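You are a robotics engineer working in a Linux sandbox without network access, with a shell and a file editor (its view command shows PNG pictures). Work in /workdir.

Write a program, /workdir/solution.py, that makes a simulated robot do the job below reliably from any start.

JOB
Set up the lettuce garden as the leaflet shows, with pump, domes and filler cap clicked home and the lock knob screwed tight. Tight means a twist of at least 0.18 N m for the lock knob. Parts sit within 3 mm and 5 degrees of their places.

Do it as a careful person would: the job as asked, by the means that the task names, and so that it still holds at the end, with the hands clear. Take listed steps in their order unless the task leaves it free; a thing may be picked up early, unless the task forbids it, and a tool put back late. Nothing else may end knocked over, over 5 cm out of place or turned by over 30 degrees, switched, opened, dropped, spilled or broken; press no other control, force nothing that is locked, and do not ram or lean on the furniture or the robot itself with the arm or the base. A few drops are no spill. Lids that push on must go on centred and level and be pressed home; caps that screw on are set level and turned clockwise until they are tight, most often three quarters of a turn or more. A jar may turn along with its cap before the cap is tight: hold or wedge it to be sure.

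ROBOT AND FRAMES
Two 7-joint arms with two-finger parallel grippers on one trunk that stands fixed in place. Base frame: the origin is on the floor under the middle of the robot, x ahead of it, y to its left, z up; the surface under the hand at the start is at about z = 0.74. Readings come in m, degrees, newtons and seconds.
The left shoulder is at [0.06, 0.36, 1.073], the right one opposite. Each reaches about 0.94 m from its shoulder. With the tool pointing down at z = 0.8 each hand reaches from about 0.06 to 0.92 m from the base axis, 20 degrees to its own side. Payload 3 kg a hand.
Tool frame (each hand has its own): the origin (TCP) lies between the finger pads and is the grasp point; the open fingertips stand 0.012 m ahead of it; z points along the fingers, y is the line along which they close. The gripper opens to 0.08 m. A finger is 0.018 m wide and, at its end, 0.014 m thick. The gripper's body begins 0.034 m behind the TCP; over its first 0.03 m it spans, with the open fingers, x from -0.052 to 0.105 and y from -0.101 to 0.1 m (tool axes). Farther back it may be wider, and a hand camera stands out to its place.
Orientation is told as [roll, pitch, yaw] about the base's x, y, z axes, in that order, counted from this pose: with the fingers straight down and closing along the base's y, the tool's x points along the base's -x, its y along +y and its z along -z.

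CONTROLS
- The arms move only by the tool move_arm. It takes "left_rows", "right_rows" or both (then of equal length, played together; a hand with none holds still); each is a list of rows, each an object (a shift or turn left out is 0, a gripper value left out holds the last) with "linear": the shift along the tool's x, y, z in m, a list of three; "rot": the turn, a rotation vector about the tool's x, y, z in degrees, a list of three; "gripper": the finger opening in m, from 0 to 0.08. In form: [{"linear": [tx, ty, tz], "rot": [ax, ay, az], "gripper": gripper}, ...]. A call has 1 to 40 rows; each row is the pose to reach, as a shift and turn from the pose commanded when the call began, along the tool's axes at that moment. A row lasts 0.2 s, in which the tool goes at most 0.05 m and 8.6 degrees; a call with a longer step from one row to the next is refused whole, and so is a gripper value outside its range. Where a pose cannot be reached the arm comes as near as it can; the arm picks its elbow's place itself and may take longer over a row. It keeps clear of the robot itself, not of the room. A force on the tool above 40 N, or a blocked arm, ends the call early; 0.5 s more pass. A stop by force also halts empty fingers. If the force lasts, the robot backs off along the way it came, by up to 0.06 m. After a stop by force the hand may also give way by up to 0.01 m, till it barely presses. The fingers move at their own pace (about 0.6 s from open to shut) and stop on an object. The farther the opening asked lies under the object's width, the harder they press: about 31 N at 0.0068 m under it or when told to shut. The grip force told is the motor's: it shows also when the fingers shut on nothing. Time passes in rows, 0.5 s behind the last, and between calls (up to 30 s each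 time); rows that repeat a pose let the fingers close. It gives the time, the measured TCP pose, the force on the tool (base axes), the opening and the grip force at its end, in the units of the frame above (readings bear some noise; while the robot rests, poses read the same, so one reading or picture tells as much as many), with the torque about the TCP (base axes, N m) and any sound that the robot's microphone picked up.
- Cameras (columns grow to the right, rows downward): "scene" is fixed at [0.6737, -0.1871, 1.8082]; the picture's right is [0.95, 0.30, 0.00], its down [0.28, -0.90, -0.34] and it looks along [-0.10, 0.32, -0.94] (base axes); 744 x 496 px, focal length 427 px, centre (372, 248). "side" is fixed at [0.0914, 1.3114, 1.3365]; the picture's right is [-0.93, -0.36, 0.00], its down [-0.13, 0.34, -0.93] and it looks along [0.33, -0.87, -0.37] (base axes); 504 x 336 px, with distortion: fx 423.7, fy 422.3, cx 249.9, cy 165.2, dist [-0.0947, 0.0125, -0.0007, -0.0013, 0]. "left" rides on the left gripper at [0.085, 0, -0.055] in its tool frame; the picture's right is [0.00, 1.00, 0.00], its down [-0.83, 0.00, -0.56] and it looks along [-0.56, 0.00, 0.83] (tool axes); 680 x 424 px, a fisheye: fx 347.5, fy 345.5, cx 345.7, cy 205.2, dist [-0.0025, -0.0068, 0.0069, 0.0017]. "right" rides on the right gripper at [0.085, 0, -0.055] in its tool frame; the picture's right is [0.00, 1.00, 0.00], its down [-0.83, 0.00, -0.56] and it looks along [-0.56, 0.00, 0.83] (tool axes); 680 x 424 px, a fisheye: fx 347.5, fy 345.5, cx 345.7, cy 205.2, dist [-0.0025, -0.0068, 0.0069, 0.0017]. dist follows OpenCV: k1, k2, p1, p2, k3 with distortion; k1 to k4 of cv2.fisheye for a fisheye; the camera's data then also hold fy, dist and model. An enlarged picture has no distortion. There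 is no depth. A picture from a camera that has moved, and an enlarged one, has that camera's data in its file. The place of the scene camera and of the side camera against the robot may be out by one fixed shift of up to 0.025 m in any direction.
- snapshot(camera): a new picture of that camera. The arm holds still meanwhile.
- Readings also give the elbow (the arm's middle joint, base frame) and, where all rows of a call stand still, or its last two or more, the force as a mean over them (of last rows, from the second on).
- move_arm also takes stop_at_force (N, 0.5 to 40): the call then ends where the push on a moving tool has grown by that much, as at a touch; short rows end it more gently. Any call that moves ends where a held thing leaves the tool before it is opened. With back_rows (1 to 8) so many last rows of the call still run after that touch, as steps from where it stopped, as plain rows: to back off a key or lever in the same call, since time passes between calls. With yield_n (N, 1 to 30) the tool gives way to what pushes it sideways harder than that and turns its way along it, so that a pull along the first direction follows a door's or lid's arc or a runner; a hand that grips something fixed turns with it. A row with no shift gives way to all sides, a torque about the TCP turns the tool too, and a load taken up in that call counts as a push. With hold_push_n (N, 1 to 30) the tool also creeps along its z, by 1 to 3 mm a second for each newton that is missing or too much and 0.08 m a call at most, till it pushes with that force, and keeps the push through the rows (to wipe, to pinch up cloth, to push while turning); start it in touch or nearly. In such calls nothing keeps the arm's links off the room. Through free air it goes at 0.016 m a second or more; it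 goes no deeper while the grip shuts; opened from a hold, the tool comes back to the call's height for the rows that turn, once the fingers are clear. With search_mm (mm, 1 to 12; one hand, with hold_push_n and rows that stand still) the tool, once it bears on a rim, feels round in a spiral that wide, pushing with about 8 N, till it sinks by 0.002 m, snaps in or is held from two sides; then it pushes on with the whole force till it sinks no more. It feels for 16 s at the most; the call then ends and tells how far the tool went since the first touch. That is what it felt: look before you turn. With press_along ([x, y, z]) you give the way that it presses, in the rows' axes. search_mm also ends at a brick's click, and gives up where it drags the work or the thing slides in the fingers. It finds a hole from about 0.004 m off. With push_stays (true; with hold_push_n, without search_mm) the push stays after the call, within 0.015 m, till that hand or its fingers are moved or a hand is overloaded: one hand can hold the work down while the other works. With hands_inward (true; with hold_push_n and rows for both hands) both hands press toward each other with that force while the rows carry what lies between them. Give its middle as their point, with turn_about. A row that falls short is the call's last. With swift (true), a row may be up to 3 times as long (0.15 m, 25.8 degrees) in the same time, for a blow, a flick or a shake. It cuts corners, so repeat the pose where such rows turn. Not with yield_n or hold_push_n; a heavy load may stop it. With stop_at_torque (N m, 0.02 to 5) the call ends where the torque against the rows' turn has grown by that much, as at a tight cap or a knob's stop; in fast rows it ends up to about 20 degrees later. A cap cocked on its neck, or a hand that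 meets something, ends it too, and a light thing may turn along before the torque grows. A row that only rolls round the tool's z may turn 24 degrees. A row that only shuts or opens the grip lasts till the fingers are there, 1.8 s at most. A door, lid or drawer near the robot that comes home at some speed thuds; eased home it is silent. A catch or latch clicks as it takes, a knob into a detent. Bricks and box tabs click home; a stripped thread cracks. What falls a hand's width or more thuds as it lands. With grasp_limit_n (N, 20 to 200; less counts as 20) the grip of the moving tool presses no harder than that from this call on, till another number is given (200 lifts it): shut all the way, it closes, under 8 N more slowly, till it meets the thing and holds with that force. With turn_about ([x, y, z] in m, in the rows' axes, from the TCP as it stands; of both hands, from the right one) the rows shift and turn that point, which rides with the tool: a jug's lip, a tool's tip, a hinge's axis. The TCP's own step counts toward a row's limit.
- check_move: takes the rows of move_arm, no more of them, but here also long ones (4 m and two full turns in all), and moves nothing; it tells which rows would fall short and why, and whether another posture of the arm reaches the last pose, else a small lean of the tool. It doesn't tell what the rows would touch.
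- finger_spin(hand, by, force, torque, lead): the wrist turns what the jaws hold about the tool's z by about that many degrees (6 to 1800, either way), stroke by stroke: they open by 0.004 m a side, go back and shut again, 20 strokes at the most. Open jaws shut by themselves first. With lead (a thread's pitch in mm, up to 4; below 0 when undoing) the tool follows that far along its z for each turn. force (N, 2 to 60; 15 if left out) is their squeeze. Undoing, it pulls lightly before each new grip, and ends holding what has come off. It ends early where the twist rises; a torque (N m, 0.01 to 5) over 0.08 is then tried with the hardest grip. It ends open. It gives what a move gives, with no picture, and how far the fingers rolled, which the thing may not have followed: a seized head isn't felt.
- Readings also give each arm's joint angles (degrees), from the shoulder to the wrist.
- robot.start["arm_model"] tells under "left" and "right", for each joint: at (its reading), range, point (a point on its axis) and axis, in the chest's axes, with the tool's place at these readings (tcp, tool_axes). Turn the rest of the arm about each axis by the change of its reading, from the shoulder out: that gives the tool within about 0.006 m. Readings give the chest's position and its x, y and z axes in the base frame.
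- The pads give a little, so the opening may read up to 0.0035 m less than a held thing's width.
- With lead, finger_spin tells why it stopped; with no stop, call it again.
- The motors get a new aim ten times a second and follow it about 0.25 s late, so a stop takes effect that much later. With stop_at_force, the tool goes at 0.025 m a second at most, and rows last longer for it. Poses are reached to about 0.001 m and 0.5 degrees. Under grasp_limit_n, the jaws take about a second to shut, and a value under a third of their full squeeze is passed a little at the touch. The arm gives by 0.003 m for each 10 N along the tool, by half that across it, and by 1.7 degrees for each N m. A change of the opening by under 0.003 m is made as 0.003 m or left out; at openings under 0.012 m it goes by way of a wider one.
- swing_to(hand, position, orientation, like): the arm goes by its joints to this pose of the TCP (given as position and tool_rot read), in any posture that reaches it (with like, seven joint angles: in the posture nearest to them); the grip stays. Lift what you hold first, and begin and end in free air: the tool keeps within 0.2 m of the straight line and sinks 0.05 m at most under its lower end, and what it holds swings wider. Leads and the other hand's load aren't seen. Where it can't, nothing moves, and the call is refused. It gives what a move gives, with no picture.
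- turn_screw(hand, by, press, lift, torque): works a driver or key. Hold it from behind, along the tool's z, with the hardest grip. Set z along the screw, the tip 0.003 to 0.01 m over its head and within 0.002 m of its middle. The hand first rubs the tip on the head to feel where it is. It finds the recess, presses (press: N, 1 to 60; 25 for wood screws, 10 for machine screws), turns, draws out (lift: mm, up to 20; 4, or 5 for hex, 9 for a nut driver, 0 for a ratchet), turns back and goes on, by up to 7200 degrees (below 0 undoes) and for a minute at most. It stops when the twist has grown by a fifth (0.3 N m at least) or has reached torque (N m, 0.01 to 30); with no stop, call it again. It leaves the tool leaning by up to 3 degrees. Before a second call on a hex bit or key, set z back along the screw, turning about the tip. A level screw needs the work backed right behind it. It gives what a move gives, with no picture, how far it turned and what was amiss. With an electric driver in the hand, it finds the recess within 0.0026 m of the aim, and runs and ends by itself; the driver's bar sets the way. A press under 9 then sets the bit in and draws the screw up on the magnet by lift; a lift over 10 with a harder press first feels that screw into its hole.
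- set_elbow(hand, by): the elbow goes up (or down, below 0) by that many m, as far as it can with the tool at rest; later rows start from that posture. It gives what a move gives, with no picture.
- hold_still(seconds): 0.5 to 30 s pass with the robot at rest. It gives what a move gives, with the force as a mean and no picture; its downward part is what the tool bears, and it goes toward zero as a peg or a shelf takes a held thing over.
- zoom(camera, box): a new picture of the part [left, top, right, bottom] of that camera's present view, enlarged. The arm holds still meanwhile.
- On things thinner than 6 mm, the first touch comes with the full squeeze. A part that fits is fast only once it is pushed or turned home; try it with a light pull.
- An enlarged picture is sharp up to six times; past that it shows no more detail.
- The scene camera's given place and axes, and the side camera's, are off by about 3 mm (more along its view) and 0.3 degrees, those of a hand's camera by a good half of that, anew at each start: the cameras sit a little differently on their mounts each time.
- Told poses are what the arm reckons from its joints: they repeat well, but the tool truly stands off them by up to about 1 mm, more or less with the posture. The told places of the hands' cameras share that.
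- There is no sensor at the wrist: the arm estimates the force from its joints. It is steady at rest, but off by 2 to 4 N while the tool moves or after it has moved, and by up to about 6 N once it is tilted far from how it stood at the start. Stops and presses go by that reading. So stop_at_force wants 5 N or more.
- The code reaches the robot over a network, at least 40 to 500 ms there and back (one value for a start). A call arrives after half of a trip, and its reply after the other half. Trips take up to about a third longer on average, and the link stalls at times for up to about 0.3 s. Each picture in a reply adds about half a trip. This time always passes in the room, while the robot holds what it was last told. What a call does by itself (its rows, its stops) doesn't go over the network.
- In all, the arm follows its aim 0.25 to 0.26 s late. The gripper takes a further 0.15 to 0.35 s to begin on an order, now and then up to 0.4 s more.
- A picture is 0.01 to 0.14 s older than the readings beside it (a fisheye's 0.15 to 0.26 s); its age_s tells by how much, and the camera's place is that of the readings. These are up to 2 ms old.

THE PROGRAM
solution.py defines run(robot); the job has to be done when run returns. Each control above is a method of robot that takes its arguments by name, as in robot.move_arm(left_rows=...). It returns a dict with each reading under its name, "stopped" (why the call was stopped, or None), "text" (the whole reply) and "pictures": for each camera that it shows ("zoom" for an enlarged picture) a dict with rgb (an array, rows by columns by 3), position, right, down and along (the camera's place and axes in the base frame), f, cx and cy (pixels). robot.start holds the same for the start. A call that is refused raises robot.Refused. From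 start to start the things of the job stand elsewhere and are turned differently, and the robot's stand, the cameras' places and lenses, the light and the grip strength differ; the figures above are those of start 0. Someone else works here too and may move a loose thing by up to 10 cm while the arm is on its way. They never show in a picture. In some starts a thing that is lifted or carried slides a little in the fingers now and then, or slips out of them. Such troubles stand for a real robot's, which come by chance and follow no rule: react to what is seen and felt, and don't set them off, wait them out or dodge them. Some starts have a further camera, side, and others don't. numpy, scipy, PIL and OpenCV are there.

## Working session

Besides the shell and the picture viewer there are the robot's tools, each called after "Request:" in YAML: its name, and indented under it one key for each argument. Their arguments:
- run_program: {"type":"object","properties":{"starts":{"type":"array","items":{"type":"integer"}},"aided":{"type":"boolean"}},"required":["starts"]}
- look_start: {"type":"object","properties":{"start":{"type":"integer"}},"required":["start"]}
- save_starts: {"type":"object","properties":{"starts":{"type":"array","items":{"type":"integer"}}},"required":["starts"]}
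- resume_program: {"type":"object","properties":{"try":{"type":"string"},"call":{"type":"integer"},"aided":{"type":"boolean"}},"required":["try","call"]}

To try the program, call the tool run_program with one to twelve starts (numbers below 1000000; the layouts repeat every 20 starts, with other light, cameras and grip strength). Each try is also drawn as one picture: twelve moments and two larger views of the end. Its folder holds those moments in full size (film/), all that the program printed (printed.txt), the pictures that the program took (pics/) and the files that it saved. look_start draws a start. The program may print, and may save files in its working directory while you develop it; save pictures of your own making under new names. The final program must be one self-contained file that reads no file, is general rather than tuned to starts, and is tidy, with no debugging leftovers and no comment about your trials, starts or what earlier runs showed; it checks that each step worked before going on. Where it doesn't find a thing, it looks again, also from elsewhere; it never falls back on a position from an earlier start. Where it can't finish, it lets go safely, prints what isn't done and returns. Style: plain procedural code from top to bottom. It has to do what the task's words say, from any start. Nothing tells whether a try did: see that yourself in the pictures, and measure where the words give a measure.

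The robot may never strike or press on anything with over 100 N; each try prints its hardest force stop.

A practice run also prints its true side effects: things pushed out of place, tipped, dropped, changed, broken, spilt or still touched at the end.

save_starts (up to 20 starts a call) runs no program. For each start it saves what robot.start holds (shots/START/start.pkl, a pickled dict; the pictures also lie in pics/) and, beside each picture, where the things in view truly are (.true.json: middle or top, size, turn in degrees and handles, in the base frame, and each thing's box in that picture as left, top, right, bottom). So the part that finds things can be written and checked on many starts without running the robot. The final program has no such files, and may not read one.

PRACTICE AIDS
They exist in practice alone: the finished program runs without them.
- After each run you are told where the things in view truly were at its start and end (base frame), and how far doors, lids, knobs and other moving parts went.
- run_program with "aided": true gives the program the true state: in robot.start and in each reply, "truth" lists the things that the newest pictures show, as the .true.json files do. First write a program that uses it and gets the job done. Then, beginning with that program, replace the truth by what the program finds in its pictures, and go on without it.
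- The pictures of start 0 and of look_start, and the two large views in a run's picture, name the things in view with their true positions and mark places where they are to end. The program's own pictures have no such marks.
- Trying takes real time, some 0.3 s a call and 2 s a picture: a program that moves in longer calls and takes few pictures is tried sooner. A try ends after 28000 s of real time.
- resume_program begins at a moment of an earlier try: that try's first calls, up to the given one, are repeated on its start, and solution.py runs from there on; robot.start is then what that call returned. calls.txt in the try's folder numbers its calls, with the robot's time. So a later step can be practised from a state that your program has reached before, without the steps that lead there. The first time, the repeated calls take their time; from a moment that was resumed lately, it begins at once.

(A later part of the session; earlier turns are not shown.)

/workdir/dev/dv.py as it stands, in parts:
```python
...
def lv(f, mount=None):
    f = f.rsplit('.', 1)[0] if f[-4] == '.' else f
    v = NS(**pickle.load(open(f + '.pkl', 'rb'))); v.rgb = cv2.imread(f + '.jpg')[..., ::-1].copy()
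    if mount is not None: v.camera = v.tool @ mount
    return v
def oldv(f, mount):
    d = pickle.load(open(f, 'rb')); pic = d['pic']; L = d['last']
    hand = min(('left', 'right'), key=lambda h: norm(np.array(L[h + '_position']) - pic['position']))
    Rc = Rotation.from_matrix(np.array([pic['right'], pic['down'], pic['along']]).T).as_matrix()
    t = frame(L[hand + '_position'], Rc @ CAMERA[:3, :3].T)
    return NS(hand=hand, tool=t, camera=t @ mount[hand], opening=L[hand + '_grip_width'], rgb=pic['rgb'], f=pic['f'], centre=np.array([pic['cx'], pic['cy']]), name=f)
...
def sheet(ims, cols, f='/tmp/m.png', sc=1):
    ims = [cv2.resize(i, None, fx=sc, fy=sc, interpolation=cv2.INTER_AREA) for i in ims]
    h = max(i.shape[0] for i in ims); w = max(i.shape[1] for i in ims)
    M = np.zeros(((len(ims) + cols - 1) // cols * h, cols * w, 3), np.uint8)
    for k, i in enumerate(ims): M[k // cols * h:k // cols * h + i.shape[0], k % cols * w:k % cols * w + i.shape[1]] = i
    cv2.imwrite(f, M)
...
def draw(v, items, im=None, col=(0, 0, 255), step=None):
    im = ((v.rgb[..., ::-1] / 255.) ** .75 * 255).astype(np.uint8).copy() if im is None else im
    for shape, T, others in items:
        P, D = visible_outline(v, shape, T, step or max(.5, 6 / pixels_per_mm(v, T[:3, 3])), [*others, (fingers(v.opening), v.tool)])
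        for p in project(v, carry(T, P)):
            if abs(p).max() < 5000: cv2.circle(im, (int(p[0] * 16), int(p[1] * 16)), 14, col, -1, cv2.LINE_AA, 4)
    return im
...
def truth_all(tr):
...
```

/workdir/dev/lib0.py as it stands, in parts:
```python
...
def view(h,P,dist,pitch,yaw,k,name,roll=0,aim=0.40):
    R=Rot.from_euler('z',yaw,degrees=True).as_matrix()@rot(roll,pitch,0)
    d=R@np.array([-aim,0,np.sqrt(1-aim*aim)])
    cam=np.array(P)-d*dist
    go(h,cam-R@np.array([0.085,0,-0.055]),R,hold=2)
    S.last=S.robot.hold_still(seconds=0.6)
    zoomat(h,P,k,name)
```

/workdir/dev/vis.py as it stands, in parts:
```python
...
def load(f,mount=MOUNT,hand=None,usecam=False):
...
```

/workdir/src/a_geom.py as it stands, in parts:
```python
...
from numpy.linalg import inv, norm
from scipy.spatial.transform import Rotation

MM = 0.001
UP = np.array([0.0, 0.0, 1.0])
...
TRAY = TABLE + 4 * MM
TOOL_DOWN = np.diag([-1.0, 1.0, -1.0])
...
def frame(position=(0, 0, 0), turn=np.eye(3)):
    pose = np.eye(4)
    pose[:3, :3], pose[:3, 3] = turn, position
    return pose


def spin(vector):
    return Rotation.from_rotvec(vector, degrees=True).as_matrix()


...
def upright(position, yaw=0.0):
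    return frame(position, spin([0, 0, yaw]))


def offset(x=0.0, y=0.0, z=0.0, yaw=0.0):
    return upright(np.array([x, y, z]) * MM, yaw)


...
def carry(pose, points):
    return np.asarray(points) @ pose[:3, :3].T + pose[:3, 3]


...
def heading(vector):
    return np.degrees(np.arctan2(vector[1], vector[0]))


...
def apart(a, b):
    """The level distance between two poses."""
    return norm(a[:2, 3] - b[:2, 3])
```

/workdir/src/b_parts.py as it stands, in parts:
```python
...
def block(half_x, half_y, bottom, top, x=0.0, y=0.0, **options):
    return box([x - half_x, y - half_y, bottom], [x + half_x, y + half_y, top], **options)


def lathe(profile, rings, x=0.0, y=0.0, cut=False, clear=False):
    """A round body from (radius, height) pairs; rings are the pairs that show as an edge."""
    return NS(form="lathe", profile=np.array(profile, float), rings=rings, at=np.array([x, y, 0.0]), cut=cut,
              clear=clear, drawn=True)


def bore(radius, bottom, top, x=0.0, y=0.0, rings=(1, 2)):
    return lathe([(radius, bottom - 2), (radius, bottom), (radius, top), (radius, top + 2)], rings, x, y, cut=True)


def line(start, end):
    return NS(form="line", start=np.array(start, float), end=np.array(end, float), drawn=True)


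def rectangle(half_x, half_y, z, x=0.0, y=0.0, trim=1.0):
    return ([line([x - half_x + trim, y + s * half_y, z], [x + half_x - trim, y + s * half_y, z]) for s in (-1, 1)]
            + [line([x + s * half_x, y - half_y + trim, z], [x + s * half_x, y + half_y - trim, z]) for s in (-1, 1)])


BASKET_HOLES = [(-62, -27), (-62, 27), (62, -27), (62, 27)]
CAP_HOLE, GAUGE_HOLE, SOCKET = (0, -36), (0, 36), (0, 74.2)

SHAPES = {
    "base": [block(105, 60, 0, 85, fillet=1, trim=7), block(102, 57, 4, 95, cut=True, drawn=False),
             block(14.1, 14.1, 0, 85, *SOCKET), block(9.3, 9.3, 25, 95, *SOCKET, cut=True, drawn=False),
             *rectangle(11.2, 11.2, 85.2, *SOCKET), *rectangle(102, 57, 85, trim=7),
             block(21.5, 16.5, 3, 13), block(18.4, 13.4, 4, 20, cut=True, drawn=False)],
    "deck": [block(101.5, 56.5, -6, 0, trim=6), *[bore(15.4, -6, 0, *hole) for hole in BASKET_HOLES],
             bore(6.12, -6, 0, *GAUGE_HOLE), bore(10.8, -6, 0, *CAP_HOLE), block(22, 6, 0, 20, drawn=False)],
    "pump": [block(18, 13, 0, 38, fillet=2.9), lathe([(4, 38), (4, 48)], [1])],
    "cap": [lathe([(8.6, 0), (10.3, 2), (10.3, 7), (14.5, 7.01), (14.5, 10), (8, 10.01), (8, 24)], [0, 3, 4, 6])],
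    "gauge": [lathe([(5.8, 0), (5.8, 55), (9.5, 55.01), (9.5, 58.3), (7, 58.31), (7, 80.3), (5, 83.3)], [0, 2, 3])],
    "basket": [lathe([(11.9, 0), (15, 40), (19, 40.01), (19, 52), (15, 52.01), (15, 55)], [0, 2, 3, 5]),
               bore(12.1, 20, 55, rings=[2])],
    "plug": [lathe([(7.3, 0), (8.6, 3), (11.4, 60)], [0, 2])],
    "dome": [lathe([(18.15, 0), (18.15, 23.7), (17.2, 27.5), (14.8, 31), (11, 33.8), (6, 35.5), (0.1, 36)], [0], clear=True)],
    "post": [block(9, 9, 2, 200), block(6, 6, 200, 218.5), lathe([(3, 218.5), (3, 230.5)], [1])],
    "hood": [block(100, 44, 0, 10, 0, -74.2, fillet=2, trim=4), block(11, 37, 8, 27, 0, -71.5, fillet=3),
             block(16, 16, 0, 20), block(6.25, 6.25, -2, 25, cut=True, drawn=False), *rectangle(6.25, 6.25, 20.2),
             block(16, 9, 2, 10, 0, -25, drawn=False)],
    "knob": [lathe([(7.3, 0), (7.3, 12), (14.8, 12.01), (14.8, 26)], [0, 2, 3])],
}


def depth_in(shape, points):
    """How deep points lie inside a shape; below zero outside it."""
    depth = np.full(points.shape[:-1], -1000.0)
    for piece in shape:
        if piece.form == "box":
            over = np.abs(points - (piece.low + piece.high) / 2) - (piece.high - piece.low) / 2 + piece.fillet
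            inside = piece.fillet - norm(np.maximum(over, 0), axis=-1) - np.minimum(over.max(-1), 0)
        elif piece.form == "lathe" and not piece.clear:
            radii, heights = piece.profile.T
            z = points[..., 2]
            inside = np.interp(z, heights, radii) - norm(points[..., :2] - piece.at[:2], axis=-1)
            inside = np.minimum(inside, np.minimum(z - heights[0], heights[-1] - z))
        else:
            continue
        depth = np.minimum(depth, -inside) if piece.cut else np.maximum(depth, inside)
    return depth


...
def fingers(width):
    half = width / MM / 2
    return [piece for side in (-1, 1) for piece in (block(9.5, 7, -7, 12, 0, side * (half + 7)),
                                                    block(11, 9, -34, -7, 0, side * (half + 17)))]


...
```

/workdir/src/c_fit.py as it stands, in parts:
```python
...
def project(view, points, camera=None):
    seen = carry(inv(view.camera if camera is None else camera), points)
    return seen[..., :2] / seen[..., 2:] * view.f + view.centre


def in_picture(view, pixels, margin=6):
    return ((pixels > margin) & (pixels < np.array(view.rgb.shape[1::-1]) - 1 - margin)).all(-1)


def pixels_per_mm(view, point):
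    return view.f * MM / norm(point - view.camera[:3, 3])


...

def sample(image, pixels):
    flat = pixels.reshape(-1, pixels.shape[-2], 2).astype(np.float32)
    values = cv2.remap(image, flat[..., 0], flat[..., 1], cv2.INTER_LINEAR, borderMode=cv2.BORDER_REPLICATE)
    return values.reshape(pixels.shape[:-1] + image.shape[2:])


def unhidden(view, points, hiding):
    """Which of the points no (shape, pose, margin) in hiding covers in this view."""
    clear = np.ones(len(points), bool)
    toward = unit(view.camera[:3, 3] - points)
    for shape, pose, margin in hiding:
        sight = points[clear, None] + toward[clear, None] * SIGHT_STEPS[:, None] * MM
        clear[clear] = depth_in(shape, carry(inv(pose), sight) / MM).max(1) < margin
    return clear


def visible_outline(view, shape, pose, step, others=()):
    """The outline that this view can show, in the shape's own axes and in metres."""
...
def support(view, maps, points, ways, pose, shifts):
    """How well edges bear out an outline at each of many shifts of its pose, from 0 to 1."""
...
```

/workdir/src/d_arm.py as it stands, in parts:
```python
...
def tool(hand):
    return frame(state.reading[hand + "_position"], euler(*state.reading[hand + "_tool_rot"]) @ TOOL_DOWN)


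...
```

View /tmp/m.png

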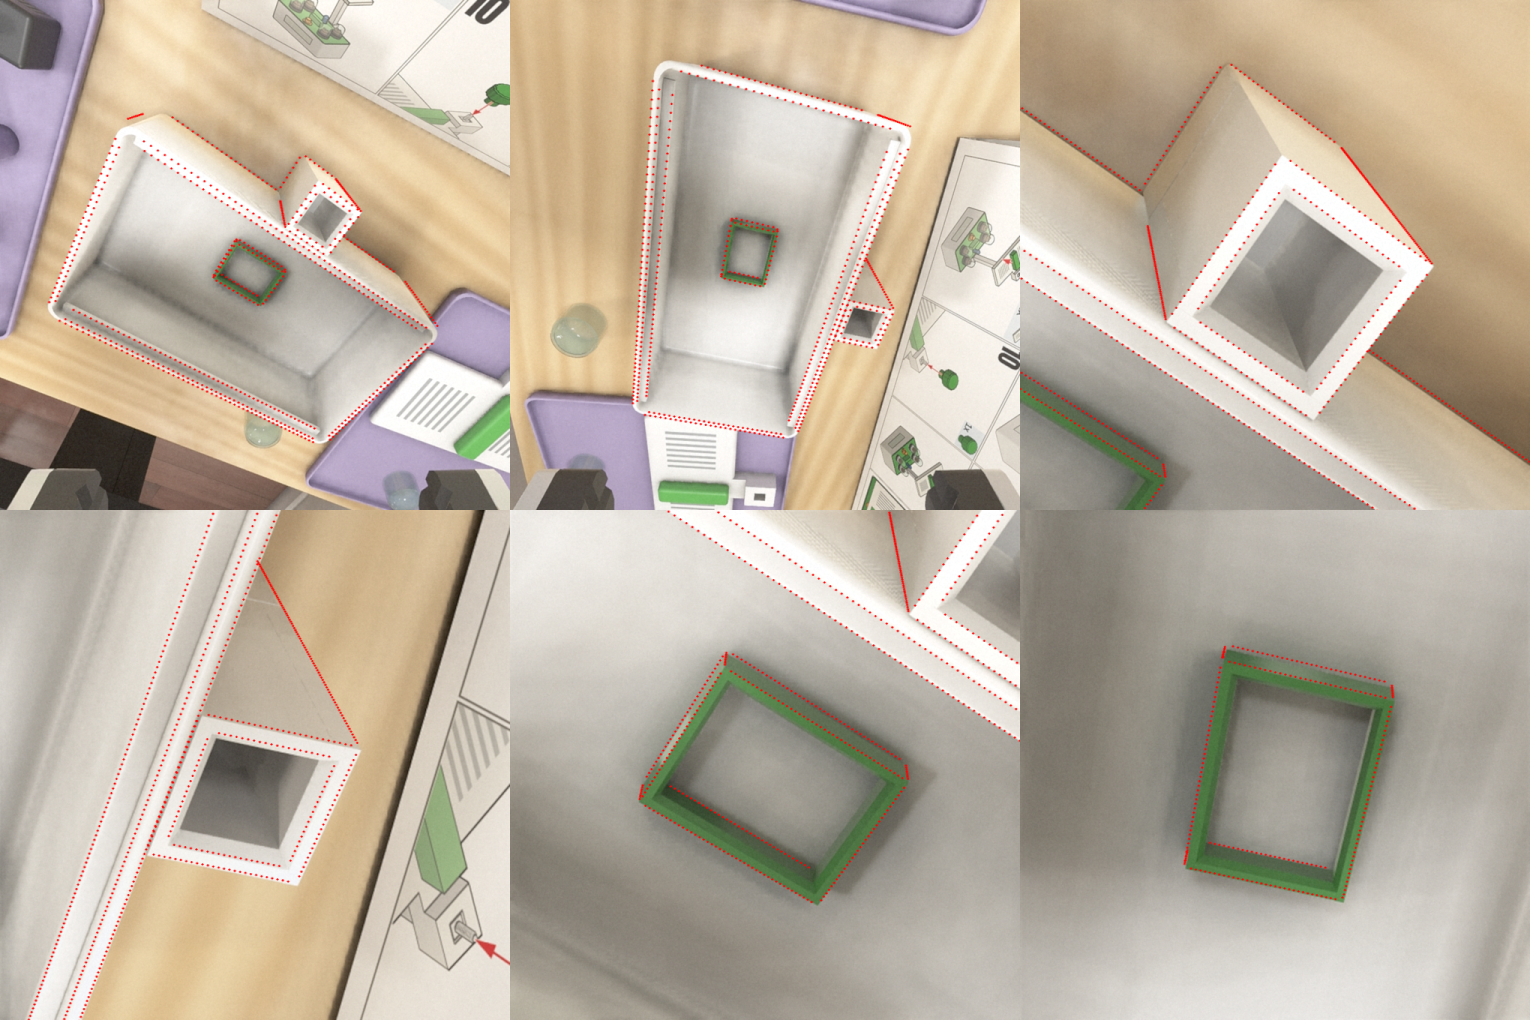

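```bash
cd /workdir; python3 - <<'E'
s=open('src/b_parts.py').read()
a=s.index('BASKET_HOLES ='); b=s.index('def depth_in')
s=s[:a]+'''BASKET_HOLES = [(-62, -27), (-62, 27), (62, -27), (62, 27)]
CAP_HOLE, GAUGE_HOLE, SOCKET = (0, -36), (0, 36), (0, 74.1)
SLATS = [first + side * 8.125 * k for first, side in ((30.3, 1), (-33.3, -1)) for k in range(7)]
DOME_TOP = [(18.15 * np.cos(a), 23.8 + 11.9 * np.sin(a)) for a in np.radians(np.arange(0, 90, 14.8))]

SHAPES = {
    "base": [block(105, 60, 0, 84.7, drawn=False), block(102, 57, 4, 95, cut=True, drawn=False),
             *rectangle(105, 60, 84.7, trim=7), *rectangle(102.1, 57.1, 84.7, trim=7), *rectangle(105, 60, 0, trim=7),
             line([-94, 52.1, 79], [94, 52.1, 79]), line([-94, -52.1, 79], [94, -52.1, 79]),
             block(14.1, 14.1, 0, 85, *SOCKET), block(9.3, 9.3, 25, 95, *SOCKET, cut=True, drawn=False),
             *rectangle(11.3, 11.3, 85, *SOCKET),
             block(21.6, 16.6, 4.2, 13.7), block(18.6, 13.6, 4, 20, cut=True, drawn=False), *rectangle(18.6, 13.6, 4.4)],
    "deck": [block(101.5, 56.5, -6, 0, trim=6), *[bore(15.4, -6, 0, *hole) for hole in BASKET_HOLES],
             bore(6.12, -6, 0, *GAUGE_HOLE), bore(10.8, -6, 0, *CAP_HOLE), block(22, 6, 0, 20, drawn=False)],
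    "pump": [block(18, 13, 0, 38, fillet=2.9), lathe([(4, 38), (4, 48)], [1])],
    "cap": [lathe([(8.6, 0), (10.3, 2), (10.3, 7), (14.5, 7.01), (14.5, 10), (8, 10.01), (8, 24)], [4, 6])],
    "gauge": [lathe([(5.8, 0), (5.8, 55), (9.5, 55.01), (9.5, 58.3), (7, 58.31), (7, 80.3), (5, 83.3)], [3])],
    "basket": [lathe([(11.9, 0), (15, 40), (19, 40.01), (19, 52), (15, 52.01), (15, 55)], [3, 5]),
               bore(12.1, 20, 55, rings=[2])],
    "plug": [lathe([(7.3, 0), (8.6, 3), (11.4, 60)], [2])],
    "dome": [lathe([(18.15, 0), *DOME_TOP], [1])],
    "post": [block(9, 9, 2, 200), block(6, 6, 200, 218.5), lathe([(3, 218.5), (3, 230.5)], [1])],
    "hood": [block(100, 45, 0, 11.5, 0, -74.2, fillet=4.5, trim=4), block(11, 37.5, 4, 26.8, 0, -71.3, fillet=4),
             block(16.2, 16.2, 0, 19), block(6.1, 6.1, -2, 25, cut=True, drawn=False), *rectangle(6.1, 6.1, 19),
             block(16, 9, 2, 10, 0, -25, drawn=False),
             *[edge for x in SLATS for edge in rectangle(1.8, 25, 11.5, x, -74.2)]],
    "knob": [lathe([(7.3, 0), (7.3, 12), (14.8, 12.01), (14.8, 26)], [3])],
}


'''+s[b:]
s=s.replace("def lathe(profile, rings, x=0.0, y=0.0, cut=False, clear=False):","def lathe(profile, rings, x=0.0, y=0.0, cut=False):")
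s=s.replace("""at=np.array([x, y, 0.0]), cut=cut,
              clear=clear, drawn=True)""","""at=np.array([x, y, 0.0]), cut=cut,
              drawn=True)""").replace('elif piece.form == "lathe" and not piece.clear:','elif piece.form == "lathe":')
open('src/b_parts.py','w').write(s)
E
cat > src/e_find.py <<'E'

# ---------------------------------------------------------------- finding

def ring(radius, z):
    return [(radius * np.cos(a), radius * np.sin(a), z) for a in np.arange(8) * np.pi / 4]


# For each part: its colour, points where that shows from above, a point on its middle,
# the turn after which it looks the same (0 if it is round), its reach from the middle in mm.
LOOKS = {
    "base": NS(colour="pale", marks=ring(40, 85), middle=(0, 0), period=360, radius=120),
    "deck": NS(colour="green", marks=ring(20, 0), middle=(0, 0), period=360, radius=115),
    "pump": NS(colour="dark", marks=ring(9, 36), middle=(0, 0), period=180, radius=22),
    "cap": NS(colour="orange", marks=ring(4, 24) + ring(11, 10), middle=(0, 0), period=0, radius=15),
    "gauge": NS(colour="blue", marks=ring(3, 82), middle=(0, 0), period=0, radius=10),
    "basket": NS(colour="dark", marks=ring(15, 52), middle=(0, 0), period=0, radius=19),
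    "plug": NS(colour="brown", marks=ring(8.5, 58), middle=(0, 0), period=0, radius=12),
    "dome": NS(colour="clear", marks=ring(9, 28), middle=(0, 0), period=0, radius=18),
    "post": NS(colour="any", marks=[(0, 0, 200)], middle=(0, 0), period=90, radius=20),
    "hood": NS(colour="green", marks=ring(6, 27), middle=(0, -71.3), period=360, radius=110),
    "knob": NS(colour="green", marks=ring(9, 26), middle=(0, 0), period=0, radius=15),
}


def ramp(values, none, full):
    return np.clip((values - none) / (full - none), 0, 1).astype(np.float32)


def colour_map(view, colour):
    """How well each pixel matches a colour, from 0 to 1, whatever the light."""
    tones = np.log(cv2.GaussianBlur(view.rgb.astype(np.float32), (0, 0), 1.5) + 10)
    red, green, blue = np.moveaxis(tones, 2, 0)

    def around(channel):
        small = cv2.resize(channel, None, fx=0.125, fy=0.125, interpolation=cv2.INTER_AREA)
        span = 2 * int(min(4.5 * pixels_per_mm(view, view.camera[:3, 3] * [1, 1, 0] + UP * TRAY), 20)) + 1
        return cv2.resize(median_filter(small, span), channel.shape[::-1])

    return {
        "green": lambda: ramp(green - np.maximum(red, blue), 0.08, 0.2),
        "orange": lambda: ramp(red - green, 0.2, 0.35) * ramp(red - blue, 0.6, 0.85),
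        "blue": lambda: ramp(blue - red, 0.2, 0.4) * ramp(green - red, 0.05, 0.2),
        "brown": lambda: ramp(red - blue, 0.05, 0.25) * ramp(np.percentile(red, 75) - red, 0.1, 0.4),
        "dark": lambda: ramp(np.percentile(blue, 85) - tones.max(2), 0.15, 0.5),
        "pale": lambda: ramp(red - blue, 0.45, 0.3) * ramp((red + blue) / 2 - green, 0.08, 0.04)
                        * ramp(green - np.maximum(red, blue), 0.15, 0.08) * ramp(green, 4.0, 4.4),
        "clear": lambda: ramp(green - red - around(green - red), 0.02, 0.08) * ramp(green - np.maximum(red, blue), 0.2, 0.1),
        "any": lambda: np.ones_like(red),
    }[colour]()


def cached(view, maker, key):
    store = vars(view).setdefault("store", {})
    if key not in store:
        store[key] = maker(view, key)
    return store[key]


def colour_share(view, kind, middles):
    """How much of the part's colour shows if it stands with its middle at these points."""
    looks = LOOKS[kind]
    pixels = project(view, middles[:, None] + np.array(looks.marks) * MM)
    return (sample(cached(view, colour_map, looks.colour), pixels) * in_picture(view, pixels)).mean(1)


def best_shift(view, shape, pose, shifts, spacing, others=()):
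    scale = pixels_per_mm(view, pose[:3, 3])
    maps = cached(view, edge_maps, 2 ** (np.round(2 * np.log2(min(1, 2 * MM / (spacing * scale)))) / 2))
    points, ways = visible_outline(view, shape, pose, max(1.5 * spacing / MM, 5 / scale),
                                   [*others, (fingers(view.opening), view.tool)])
    return support(view, maps, points, ways, pose, shifts)


def home_in(view, shape, pose, spacing, axes, pivot, turn, others=()):
    """Searches ever more finely round a pose: along the first two axes, and turned about the third."""
    grid = np.array([a * axes[0] + b * axes[1] for a in range(-3, 4) for b in range(-3, 4)])
    while spacing > 0.5 * MM:
        turned = [frame(pivot) @ frame(turn=spin(axes[2] * turn * k)) @ frame(-pivot) @ pose
                  for k in (range(-2, 3) if turn else [0])]
        scores = np.array([best_shift(view, shape, each, grid * spacing, spacing, others) for each in turned])
        which, where = np.unravel_index(scores.argmax(), scores.shape)
        pose, pivot = frame(grid[where] * spacing) @ turned[which], pivot + grid[where] * spacing
        spacing, turn = spacing / 2, turn / 2
    return pose


def middle_of(kind, pose):
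    return carry(pose, np.array([*LOOKS[kind].middle, 0]) * MM)


def sighting(view, kind, pose, spacing, others=(), rise=0.3):
    """Pins down a standing part near a pose, and rates how sure that is."""
    looks = LOOKS[kind]
    turn = np.degrees(spacing / MM / looks.radius) if looks.period else 0
    pose = home_in(view, SHAPES[kind], pose, spacing, np.eye(3), middle_of(kind, pose), turn, others)
    found = fit([view], SHAPES[kind], pose, [2, 2, rise, 0.01, 0.01, 2 if looks.period else 0.01], others,
                reaches=(1.5, 1, 0.7, 0.5))
    colour = colour_share(view, kind, middle_of(kind, found.pose)[None])[0]
    return NS(kind=kind, pose=found.pose, quality=found.quality, colour=colour, score=found.quality * min(1, 0.2 + colour))


def hunt(view, kind, centre, radius, count):
    """The likeliest places within a radius where the view shows a standing part of this kind."""
    looks, floor = LOOKS[kind], TRAY + 6 * MM * (kind == "deck") - 4 * MM * (kind == "base")
    spacing = np.clip(looks.radius / 6, 2, 7) * MM
    line_of_spots = np.arange(-radius, radius, spacing)
    spots = np.array([(centre[0] + x, centre[1] + y, floor) for x in line_of_spots for y in line_of_spots])
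    shares = colour_share(view, kind, spots)
    spots, shares = spots[shares > 0.4], shares[shares > 0.4]
    scores, yaws = np.zeros(len(spots)), np.zeros(len(spots))
    tiles = np.floor(spots[:, :2] / (0.06 + looks.radius * MM)) @ [1, 100]
    for tile in np.unique(tiles):
        members = np.flatnonzero(tiles == tile)
        middle = spots[members].mean(0)
        for yaw in np.arange(0, max(looks.period, 1), np.degrees(1.4 * spacing / MM / looks.radius)):
            pose = upright(middle, yaw) @ offset(*-np.array(looks.middle))
            rated = best_shift(view, SHAPES[kind], pose, spots[members] - middle, spacing) * (1 + shares[members])
            yaws[members[rated > scores[members]]] = yaw
            scores[members] = np.maximum(scores[members], rated)
    found = []
    while len(found) < count and scores.any():
        best = scores.argmax()
        found.append(sighting(view, kind, upright(spots[best], yaws[best]) @ offset(*-np.array(looks.middle)), spacing))
        scores[norm(spots - spots[best], axis=1) < min(1.5 * looks.radius, 40) * MM] = 0
    return sorted(found, key=lambda each: -each.score)

E
sed -i 's/^from scipy.spatial.transform import Rotation/from scipy.ndimage import median_filter\nfrom scipy.spatial.transform import Rotation/' src/a_geom.py
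cat > dev/t_hunt.py <<'E'
exec(open('/workdir/dev/dv.py').read())
kinds=sys.argv[1].split(',') if sys.argv[1]!='all' else list(LOOKS)
runs=sys.argv[2:] or sorted(glob.glob('runs/011_*'))
R={k:dict(t=[],f=[],miss=[],time=0) for k in kinds}
for run in runs:
    tr=truth_all(pickle.load(open(run+'/truth.pkl','rb')))
    V=[lv(f) for f in sorted(glob.glob(run+'/*survey.pkl'))]
    for k in kinds:
        T=[p for n,p in tr if n==k]; best=[0]*len(T); t0=time.time()
        for v in V:
            c=v.camera[:3,3]+[0.09,0,0]
            for s in hunt(v,k,c,0.25,len(T)+2):
                d=[apart(s.pose,p) for p in T]; i=int(np.argmin(d))
                dy=abs((heading(s.pose[:,0])-heading(T[i][:,0])+LOOKS[k].period/2)%max(LOOKS[k].period,1)-LOOKS[k].period/2)
                rec=(round(float(s.score),2),round(float(s.quality),2),round(float(s.colour),2),run[9:],v.name[3],s.pose[:2,3].round(2).tolist())
                if d[i]<0.007 and dy<6: best[i]=max(best[i],s.score); R[k]['t'].append(rec)
                else: R[k]['f'].append(rec+(round(float(d[i]),3),round(float(dy))))
        R[k]['miss']+=[(round(float(b),2),run[9:]) for b in best]; R[k]['time']+=time.time()-t0
for k,r in R.items():
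    print(k,'time %.1f'%(r['time']/len(runs)),'worst best:',sorted(r['miss'])[:4],'true median',np.median([t[0] for t in r['t']]),'\n   false:',sorted(r['f'])[::-1][:4])
E
python3 dev/t_hunt.py all
```

```text
Traceback (most recent call last):
  File "/workdir/dev/t_hunt.py", line 12, in <module>
    for s in hunt(v,k,c,0.25,len(T)+2):
             ~~~~^^^^^^^^^^^^^^^^^^^^^
  File "/workdir/src/e_find.py", line 108, in hunt
    shares = colour_share(view, kind, spots)
  File "/workdir/src/e_find.py", line 63, in colour_share
    return (sample(cached(view, colour_map, looks.colour), pixels) * in_picture(view, pixels)).mean(1)
            ~~~~~~^^^^^^^^^^^^^^^^^^^^^^^^^^^^^^^^^^^^^^^^^^^^^^^^
  File "/workdir/src/c_fit.py", line 28, in sample
    values = cv2.remap(image, flat[..., 0], flat[..., 1], cv2.INTER_LINEAR, borderMode=cv2.BORDER_REPLICATE)
cv2.error: OpenCV(4.12.0) /io/opencv/modules/imgproc/src/imgwarp.cpp:1713: error: (-215:Assertion failed) dst.cols < SHRT_MAX && dst.rows < SHRT_MAX && src.cols < SHRT_MAX && src.rows < SHRT_MAX in function 'remap'
```

```bash
cd /workdir; python3 - <<'E'
s=open('src/c_fit.py').read()
a=s.index('def sample'); b=s.index('def unhidden')
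s=s[:a]+'''def sample(image, pixels):
    return cv2.remap(image, pixels.astype(np.float32), None, cv2.INTER_LINEAR, borderMode=cv2.BORDER_REPLICATE)


'''+s[b:]
open('src/c_fit.py','w').write(s)
s=open('src/e_find.py').read()
s=s.replace("""    return (sample(cached(view, colour_map, looks.colour), pixels) * in_picture(view, pixels)).mean(1)""","""    inside = in_picture(view, pixels)
    columns, rows = (pixels * inside[..., None]).round().astype(int).T
    return (cached(view, colour_map, looks.colour)[rows, columns] * inside.T).mean(0)""")
open('src/e_find.py','w').write(s)
E
export OMP_NUM_THREADS=1; python3 dev/t_hunt.py base,deck,pump,cap,gauge,basket > /tmp/o1 & python3 dev/t_hunt.py plug,dome,post,hood,knob; wait; cat /tmp/o1
```

```text
plug time 3.5 worst best: [(0.47, 'start0'), (0.5, 'start9'), (0.52, 'start9'), (0.6, 'start0')] true median 0.72 
   false: [(0.65, 0.68, 0.75, 'start9', '7', [0.85, -0.14], 0.58, 1), (0.63, 0.72, 0.66, 'start13', '7', [0.75, -0.08], 0.393, 0), (0.63, 0.63, 1.0, 'start19', '8', [0.42, -0.25], 0.464, 0), (0.63, 0.63, 1.0, 'start1', '8', [0.45, -0.26], 0.577, 0)]
dome time 2.1 worst best: [(0.63, 'start9'), (0.67, 'start9'), (0.69, 'start19'), (0.7, 'start9')] true median 0.75 
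   false: [(0.73, 0.73, 0.89, 'start13', '4', [0.52, 0.18], 0.302, 0), (0.66, 0.72, 0.72, 'start14', '2', [0.66, 0.34], 0.382, 0), (0.63, 0.65, 0.77, 'start14', '2', [0.66, 0.42], 0.453, 1), (0.63, 0.63, 0.95, 'start1', '2', [0.62, 0.44], 0.425, 0)]
post time 12.4 worst best: [(0.0, 'start0'), (0.0, 'start14'), (0.0, 'start19'), (0.0, 'start6')] true median 0.79 
   false: [(0.69, 0.69, 1.0, 'start1', '4', [0.39, 0.27], 0.653, 2), (0.64, 0.64, 1.0, 'start9', '1', [0.47, 0.41], 0.756, 4), (0.6, 0.6, 1.0, 'start9', '5', [0.58, -0.34], 0.089, 1), (0.6, 0.6, 1.0, 'start14', '5', [0.46, -0.43], 0.395, 6)]
hood time 34.3 worst best: [(0.67, 'start1'), (0.98, 'start13'), (0.98, 'start15'), (0.99, 'start0')] true median 0.98 
   false: [(0.8, 0.8, 1.0, 'start9', '6', [0.54, -0.16], 0.147, 180), (0.8, 0.8, 0.93, 'start6', '7', [0.65, -0.2], 0.007, 0), (0.37, 0.37, 1.0, 'start9', '1', [0.61, 0.4], 0.58, 88), (0.35, 0.35, 1.0, 'start9', '4', [0.61, 0.42], 0.602, 92)]
knob time 0.9 worst best: [(0.73, 'start6'), (0.74, 'start0'), (0.76, 'start9'), (0.77, 'start19')] true median 0.74 
   false: [(0.51, 0.51, 1.0, 'start13', '5', [0.63, -0.28], 0.142, 1), (0.5, 0.5, 1.0, 'start9', '7', [0.64, -0.17], 0.142, 1), (0.49, 0.49, 1.0, 'start19', '3', [0.8, 0.23], 0.656, 1), (0.49, 0.49, 1.0, 'start15', '1', [0.6, 0.43], 0.796, 1)]
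Still running in the background as job /tmp/bash_jobs.1000/b9ed606f18c9 (pid 2451).
```

```bash
cat /tmp/o1
```

```text
base time 54.7 worst best: [(0.53, 'start0'), (0.59, 'start9'), (0.72, 'start14'), (0.84, 'start1')] true median 0.73 
   false: [(0.78, 0.78, 1.0, 'start1', '3', [0.64, 0.14], 0.002, 180), (0.73, 0.73, 0.88, 'start13', '8', [0.58, 0.01], 0.013, 0), (0.7, 0.7, 0.88, 'start6', '4', [0.57, 0.03], 0.002, 180), (0.67, 0.67, 1.0, 'start13', '8', [0.56, 0.01], 0.013, 180)]
deck time 19.7 worst best: [(0.84, 'start0'), (0.94, 'start1'), (0.97, 'start14'), (0.97, 'start15')] true median 0.955 
   false: [(0.83, 0.83, 1.0, 'start15', '4', [0.65, 0.35], 0.005, 179), (0.45, 0.53, 0.65, 'start6', '4', [0.61, 0.3], 0.068, 0), (0.45, 0.49, 0.71, 'start13', '4', [0.61, 0.24], 0.069, 0), (0.42, 0.5, 0.62, 'start15', '3', [0.66, 0.28], 0.075, 0)]
pump time 9.5 worst best: [(0.86, 'start15'), (0.93, 'start19'), (0.95, 'start6'), (0.97, 'start1')] true median 0.93 
   false: [(0.7, 0.72, 0.77, 'start9', '7', [0.86, -0.16], 0.482, 10), (0.69, 0.69, 1.0, 'start6', '3', [0.51, 0.3], 0.153, 5), (0.67, 0.67, 0.93, 'start6', '2', [0.51, 0.3], 0.148, 50), (0.65, 0.65, 0.88, 'start1', '4', [0.62, 0.3], 0.13, 75)]
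cap time 0.8 worst best: [(0.83, 'start1'), (0.87, 'start19'), (0.92, 'start13'), (0.93, 'start6')] true median 0.835 
   false: [(0.46, 0.53, 0.68, 'start1', '5', [0.44, -0.39], 0.227, 0), (0.39, 0.45, 0.67, 'start9', '1', [0.32, 0.31], 0.658, 0), (0.38, 0.42, 0.71, 'start14', '1', [0.47, 0.56], 0.948, 1), (0.36, 0.46, 0.59, 'start14', '1', [0.46, 0.54], 0.931, 0)]
gauge time 0.8 worst best: [(0.67, 'start0'), (0.7, 'start1'), (0.75, 'start19'), (0.81, 'start14')] true median 0.75 
   false: [(0.51, 0.57, 0.69, 'start19', '3', [0.71, 0.17], 0.01, 0), (0.51, 0.51, 1.0, 'start14', '2', [0.72, 0.28], 0.01, 1), (0.5, 0.5, 0.87, 'start15', '4', [0.61, 0.21], 0.008, 1), (0.42, 0.42, 1.0, 'start6', '1', [0.57, 0.23], 0.01, 1)]
basket time 2.4 worst best: [(0.43, 'start1'), (0.72, 'start0'), (0.75, 'start0'), (0.75, 'start1')] true median 0.81 
   false: [(0.49, 0.49, 1.0, 'start6', '3', [0.64, 0.22], 0.127, 1), (0.48, 0.55, 0.67, 'start9', '7', [0.85, -0.17], 0.557, 1), (0.46, 0.55, 0.63, 'start1', '7', [0.58, -0.11], 0.422, 1), (0.46, 0.47, 0.79, 'start1', '6', [0.76, -0.3], 0.62, 0)]
```

```bash
cd /workdir; cat > /tmp/h.py <<'E'
exec(open('/workdir/dev/dv.py').read())
m9=pickle.load(open('runs/009_start4/mounts.pkl','rb')); m10=pickle.load(open('runs/010_start4/mounts.pkl','rb'))
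ims=[]
for k,z in (('plug',53),('gauge',76),('cap',22),('knob',22),('pump',46)):
    run,m=('009',m9) if k in('plug','gauge','pump') else ('010',m10)
    v=oldv(f'runs/{run}_start4/own_{k}_0.pkl',m)
    T=v.tool@frame([0,0,z*MM],TOOL_DOWN)@offset(yaw=-90)
    T=home_in(v,SHAPES[k],T,1.5*MM,v.tool[:3,[0,2,1]].T,v.tool[:3,3],2)
    r=fit([v],SHAPES[k],T,[2,2,2,2,2,.01]); print(k,(inv(v.tool)@r.pose)[:3,3]*1000,(inv(v.tool)@r.pose)[:3,2]*57.3,r.quality)
    w=oldv(f'runs/{run}_start4/show_{k}_0.pkl',m); u=oldv(f'runs/010_start4/tray_{k}_2.pkl',m10)
    tr=truth_all(pickle.load(open('runs/010_start4/truth.pkl','rb'))); P=min([p for n,p in tr if n==k],key=lambda p:norm(project(u,p[:3,3])-340))
    s=sighting(u,k,P,2*MM); print('  ',s.quality,s.colour)
    ims+=[draw(v,[(SHAPES[k],r.pose,())]),draw(w,[]),draw(u,[(SHAPES[k],s.pose,())])]
sheet([ims[i*3+j] for j in range(3) for i in range(5)],5,sc=.47)
E
python3 /tmp/h.py
```

```text
plug [ 0.53 -0.27 51.8 ] [  0.35   0.35 -57.3 ] 0.88731176
   0.5157182 0.75
gauge [-1.27 -0.1  76.23] [  1.76   0.12 -57.27] 0.75842744
   0.6675387 1.0
cap [-4.6  -0.92 25.24] [ -1.16   0.54 -57.29] 0.6463349
   0.71839744 1.0
knob [-3.1  -1.71 26.67] [ -4.61   3.73 -56.99] 0.54610294
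   0.4945425 1.0
pump [ 0.2   0.12 46.83] [ -0.24  -0.04 -57.3 ] 0.8976872
   0.8220203 0.875
```

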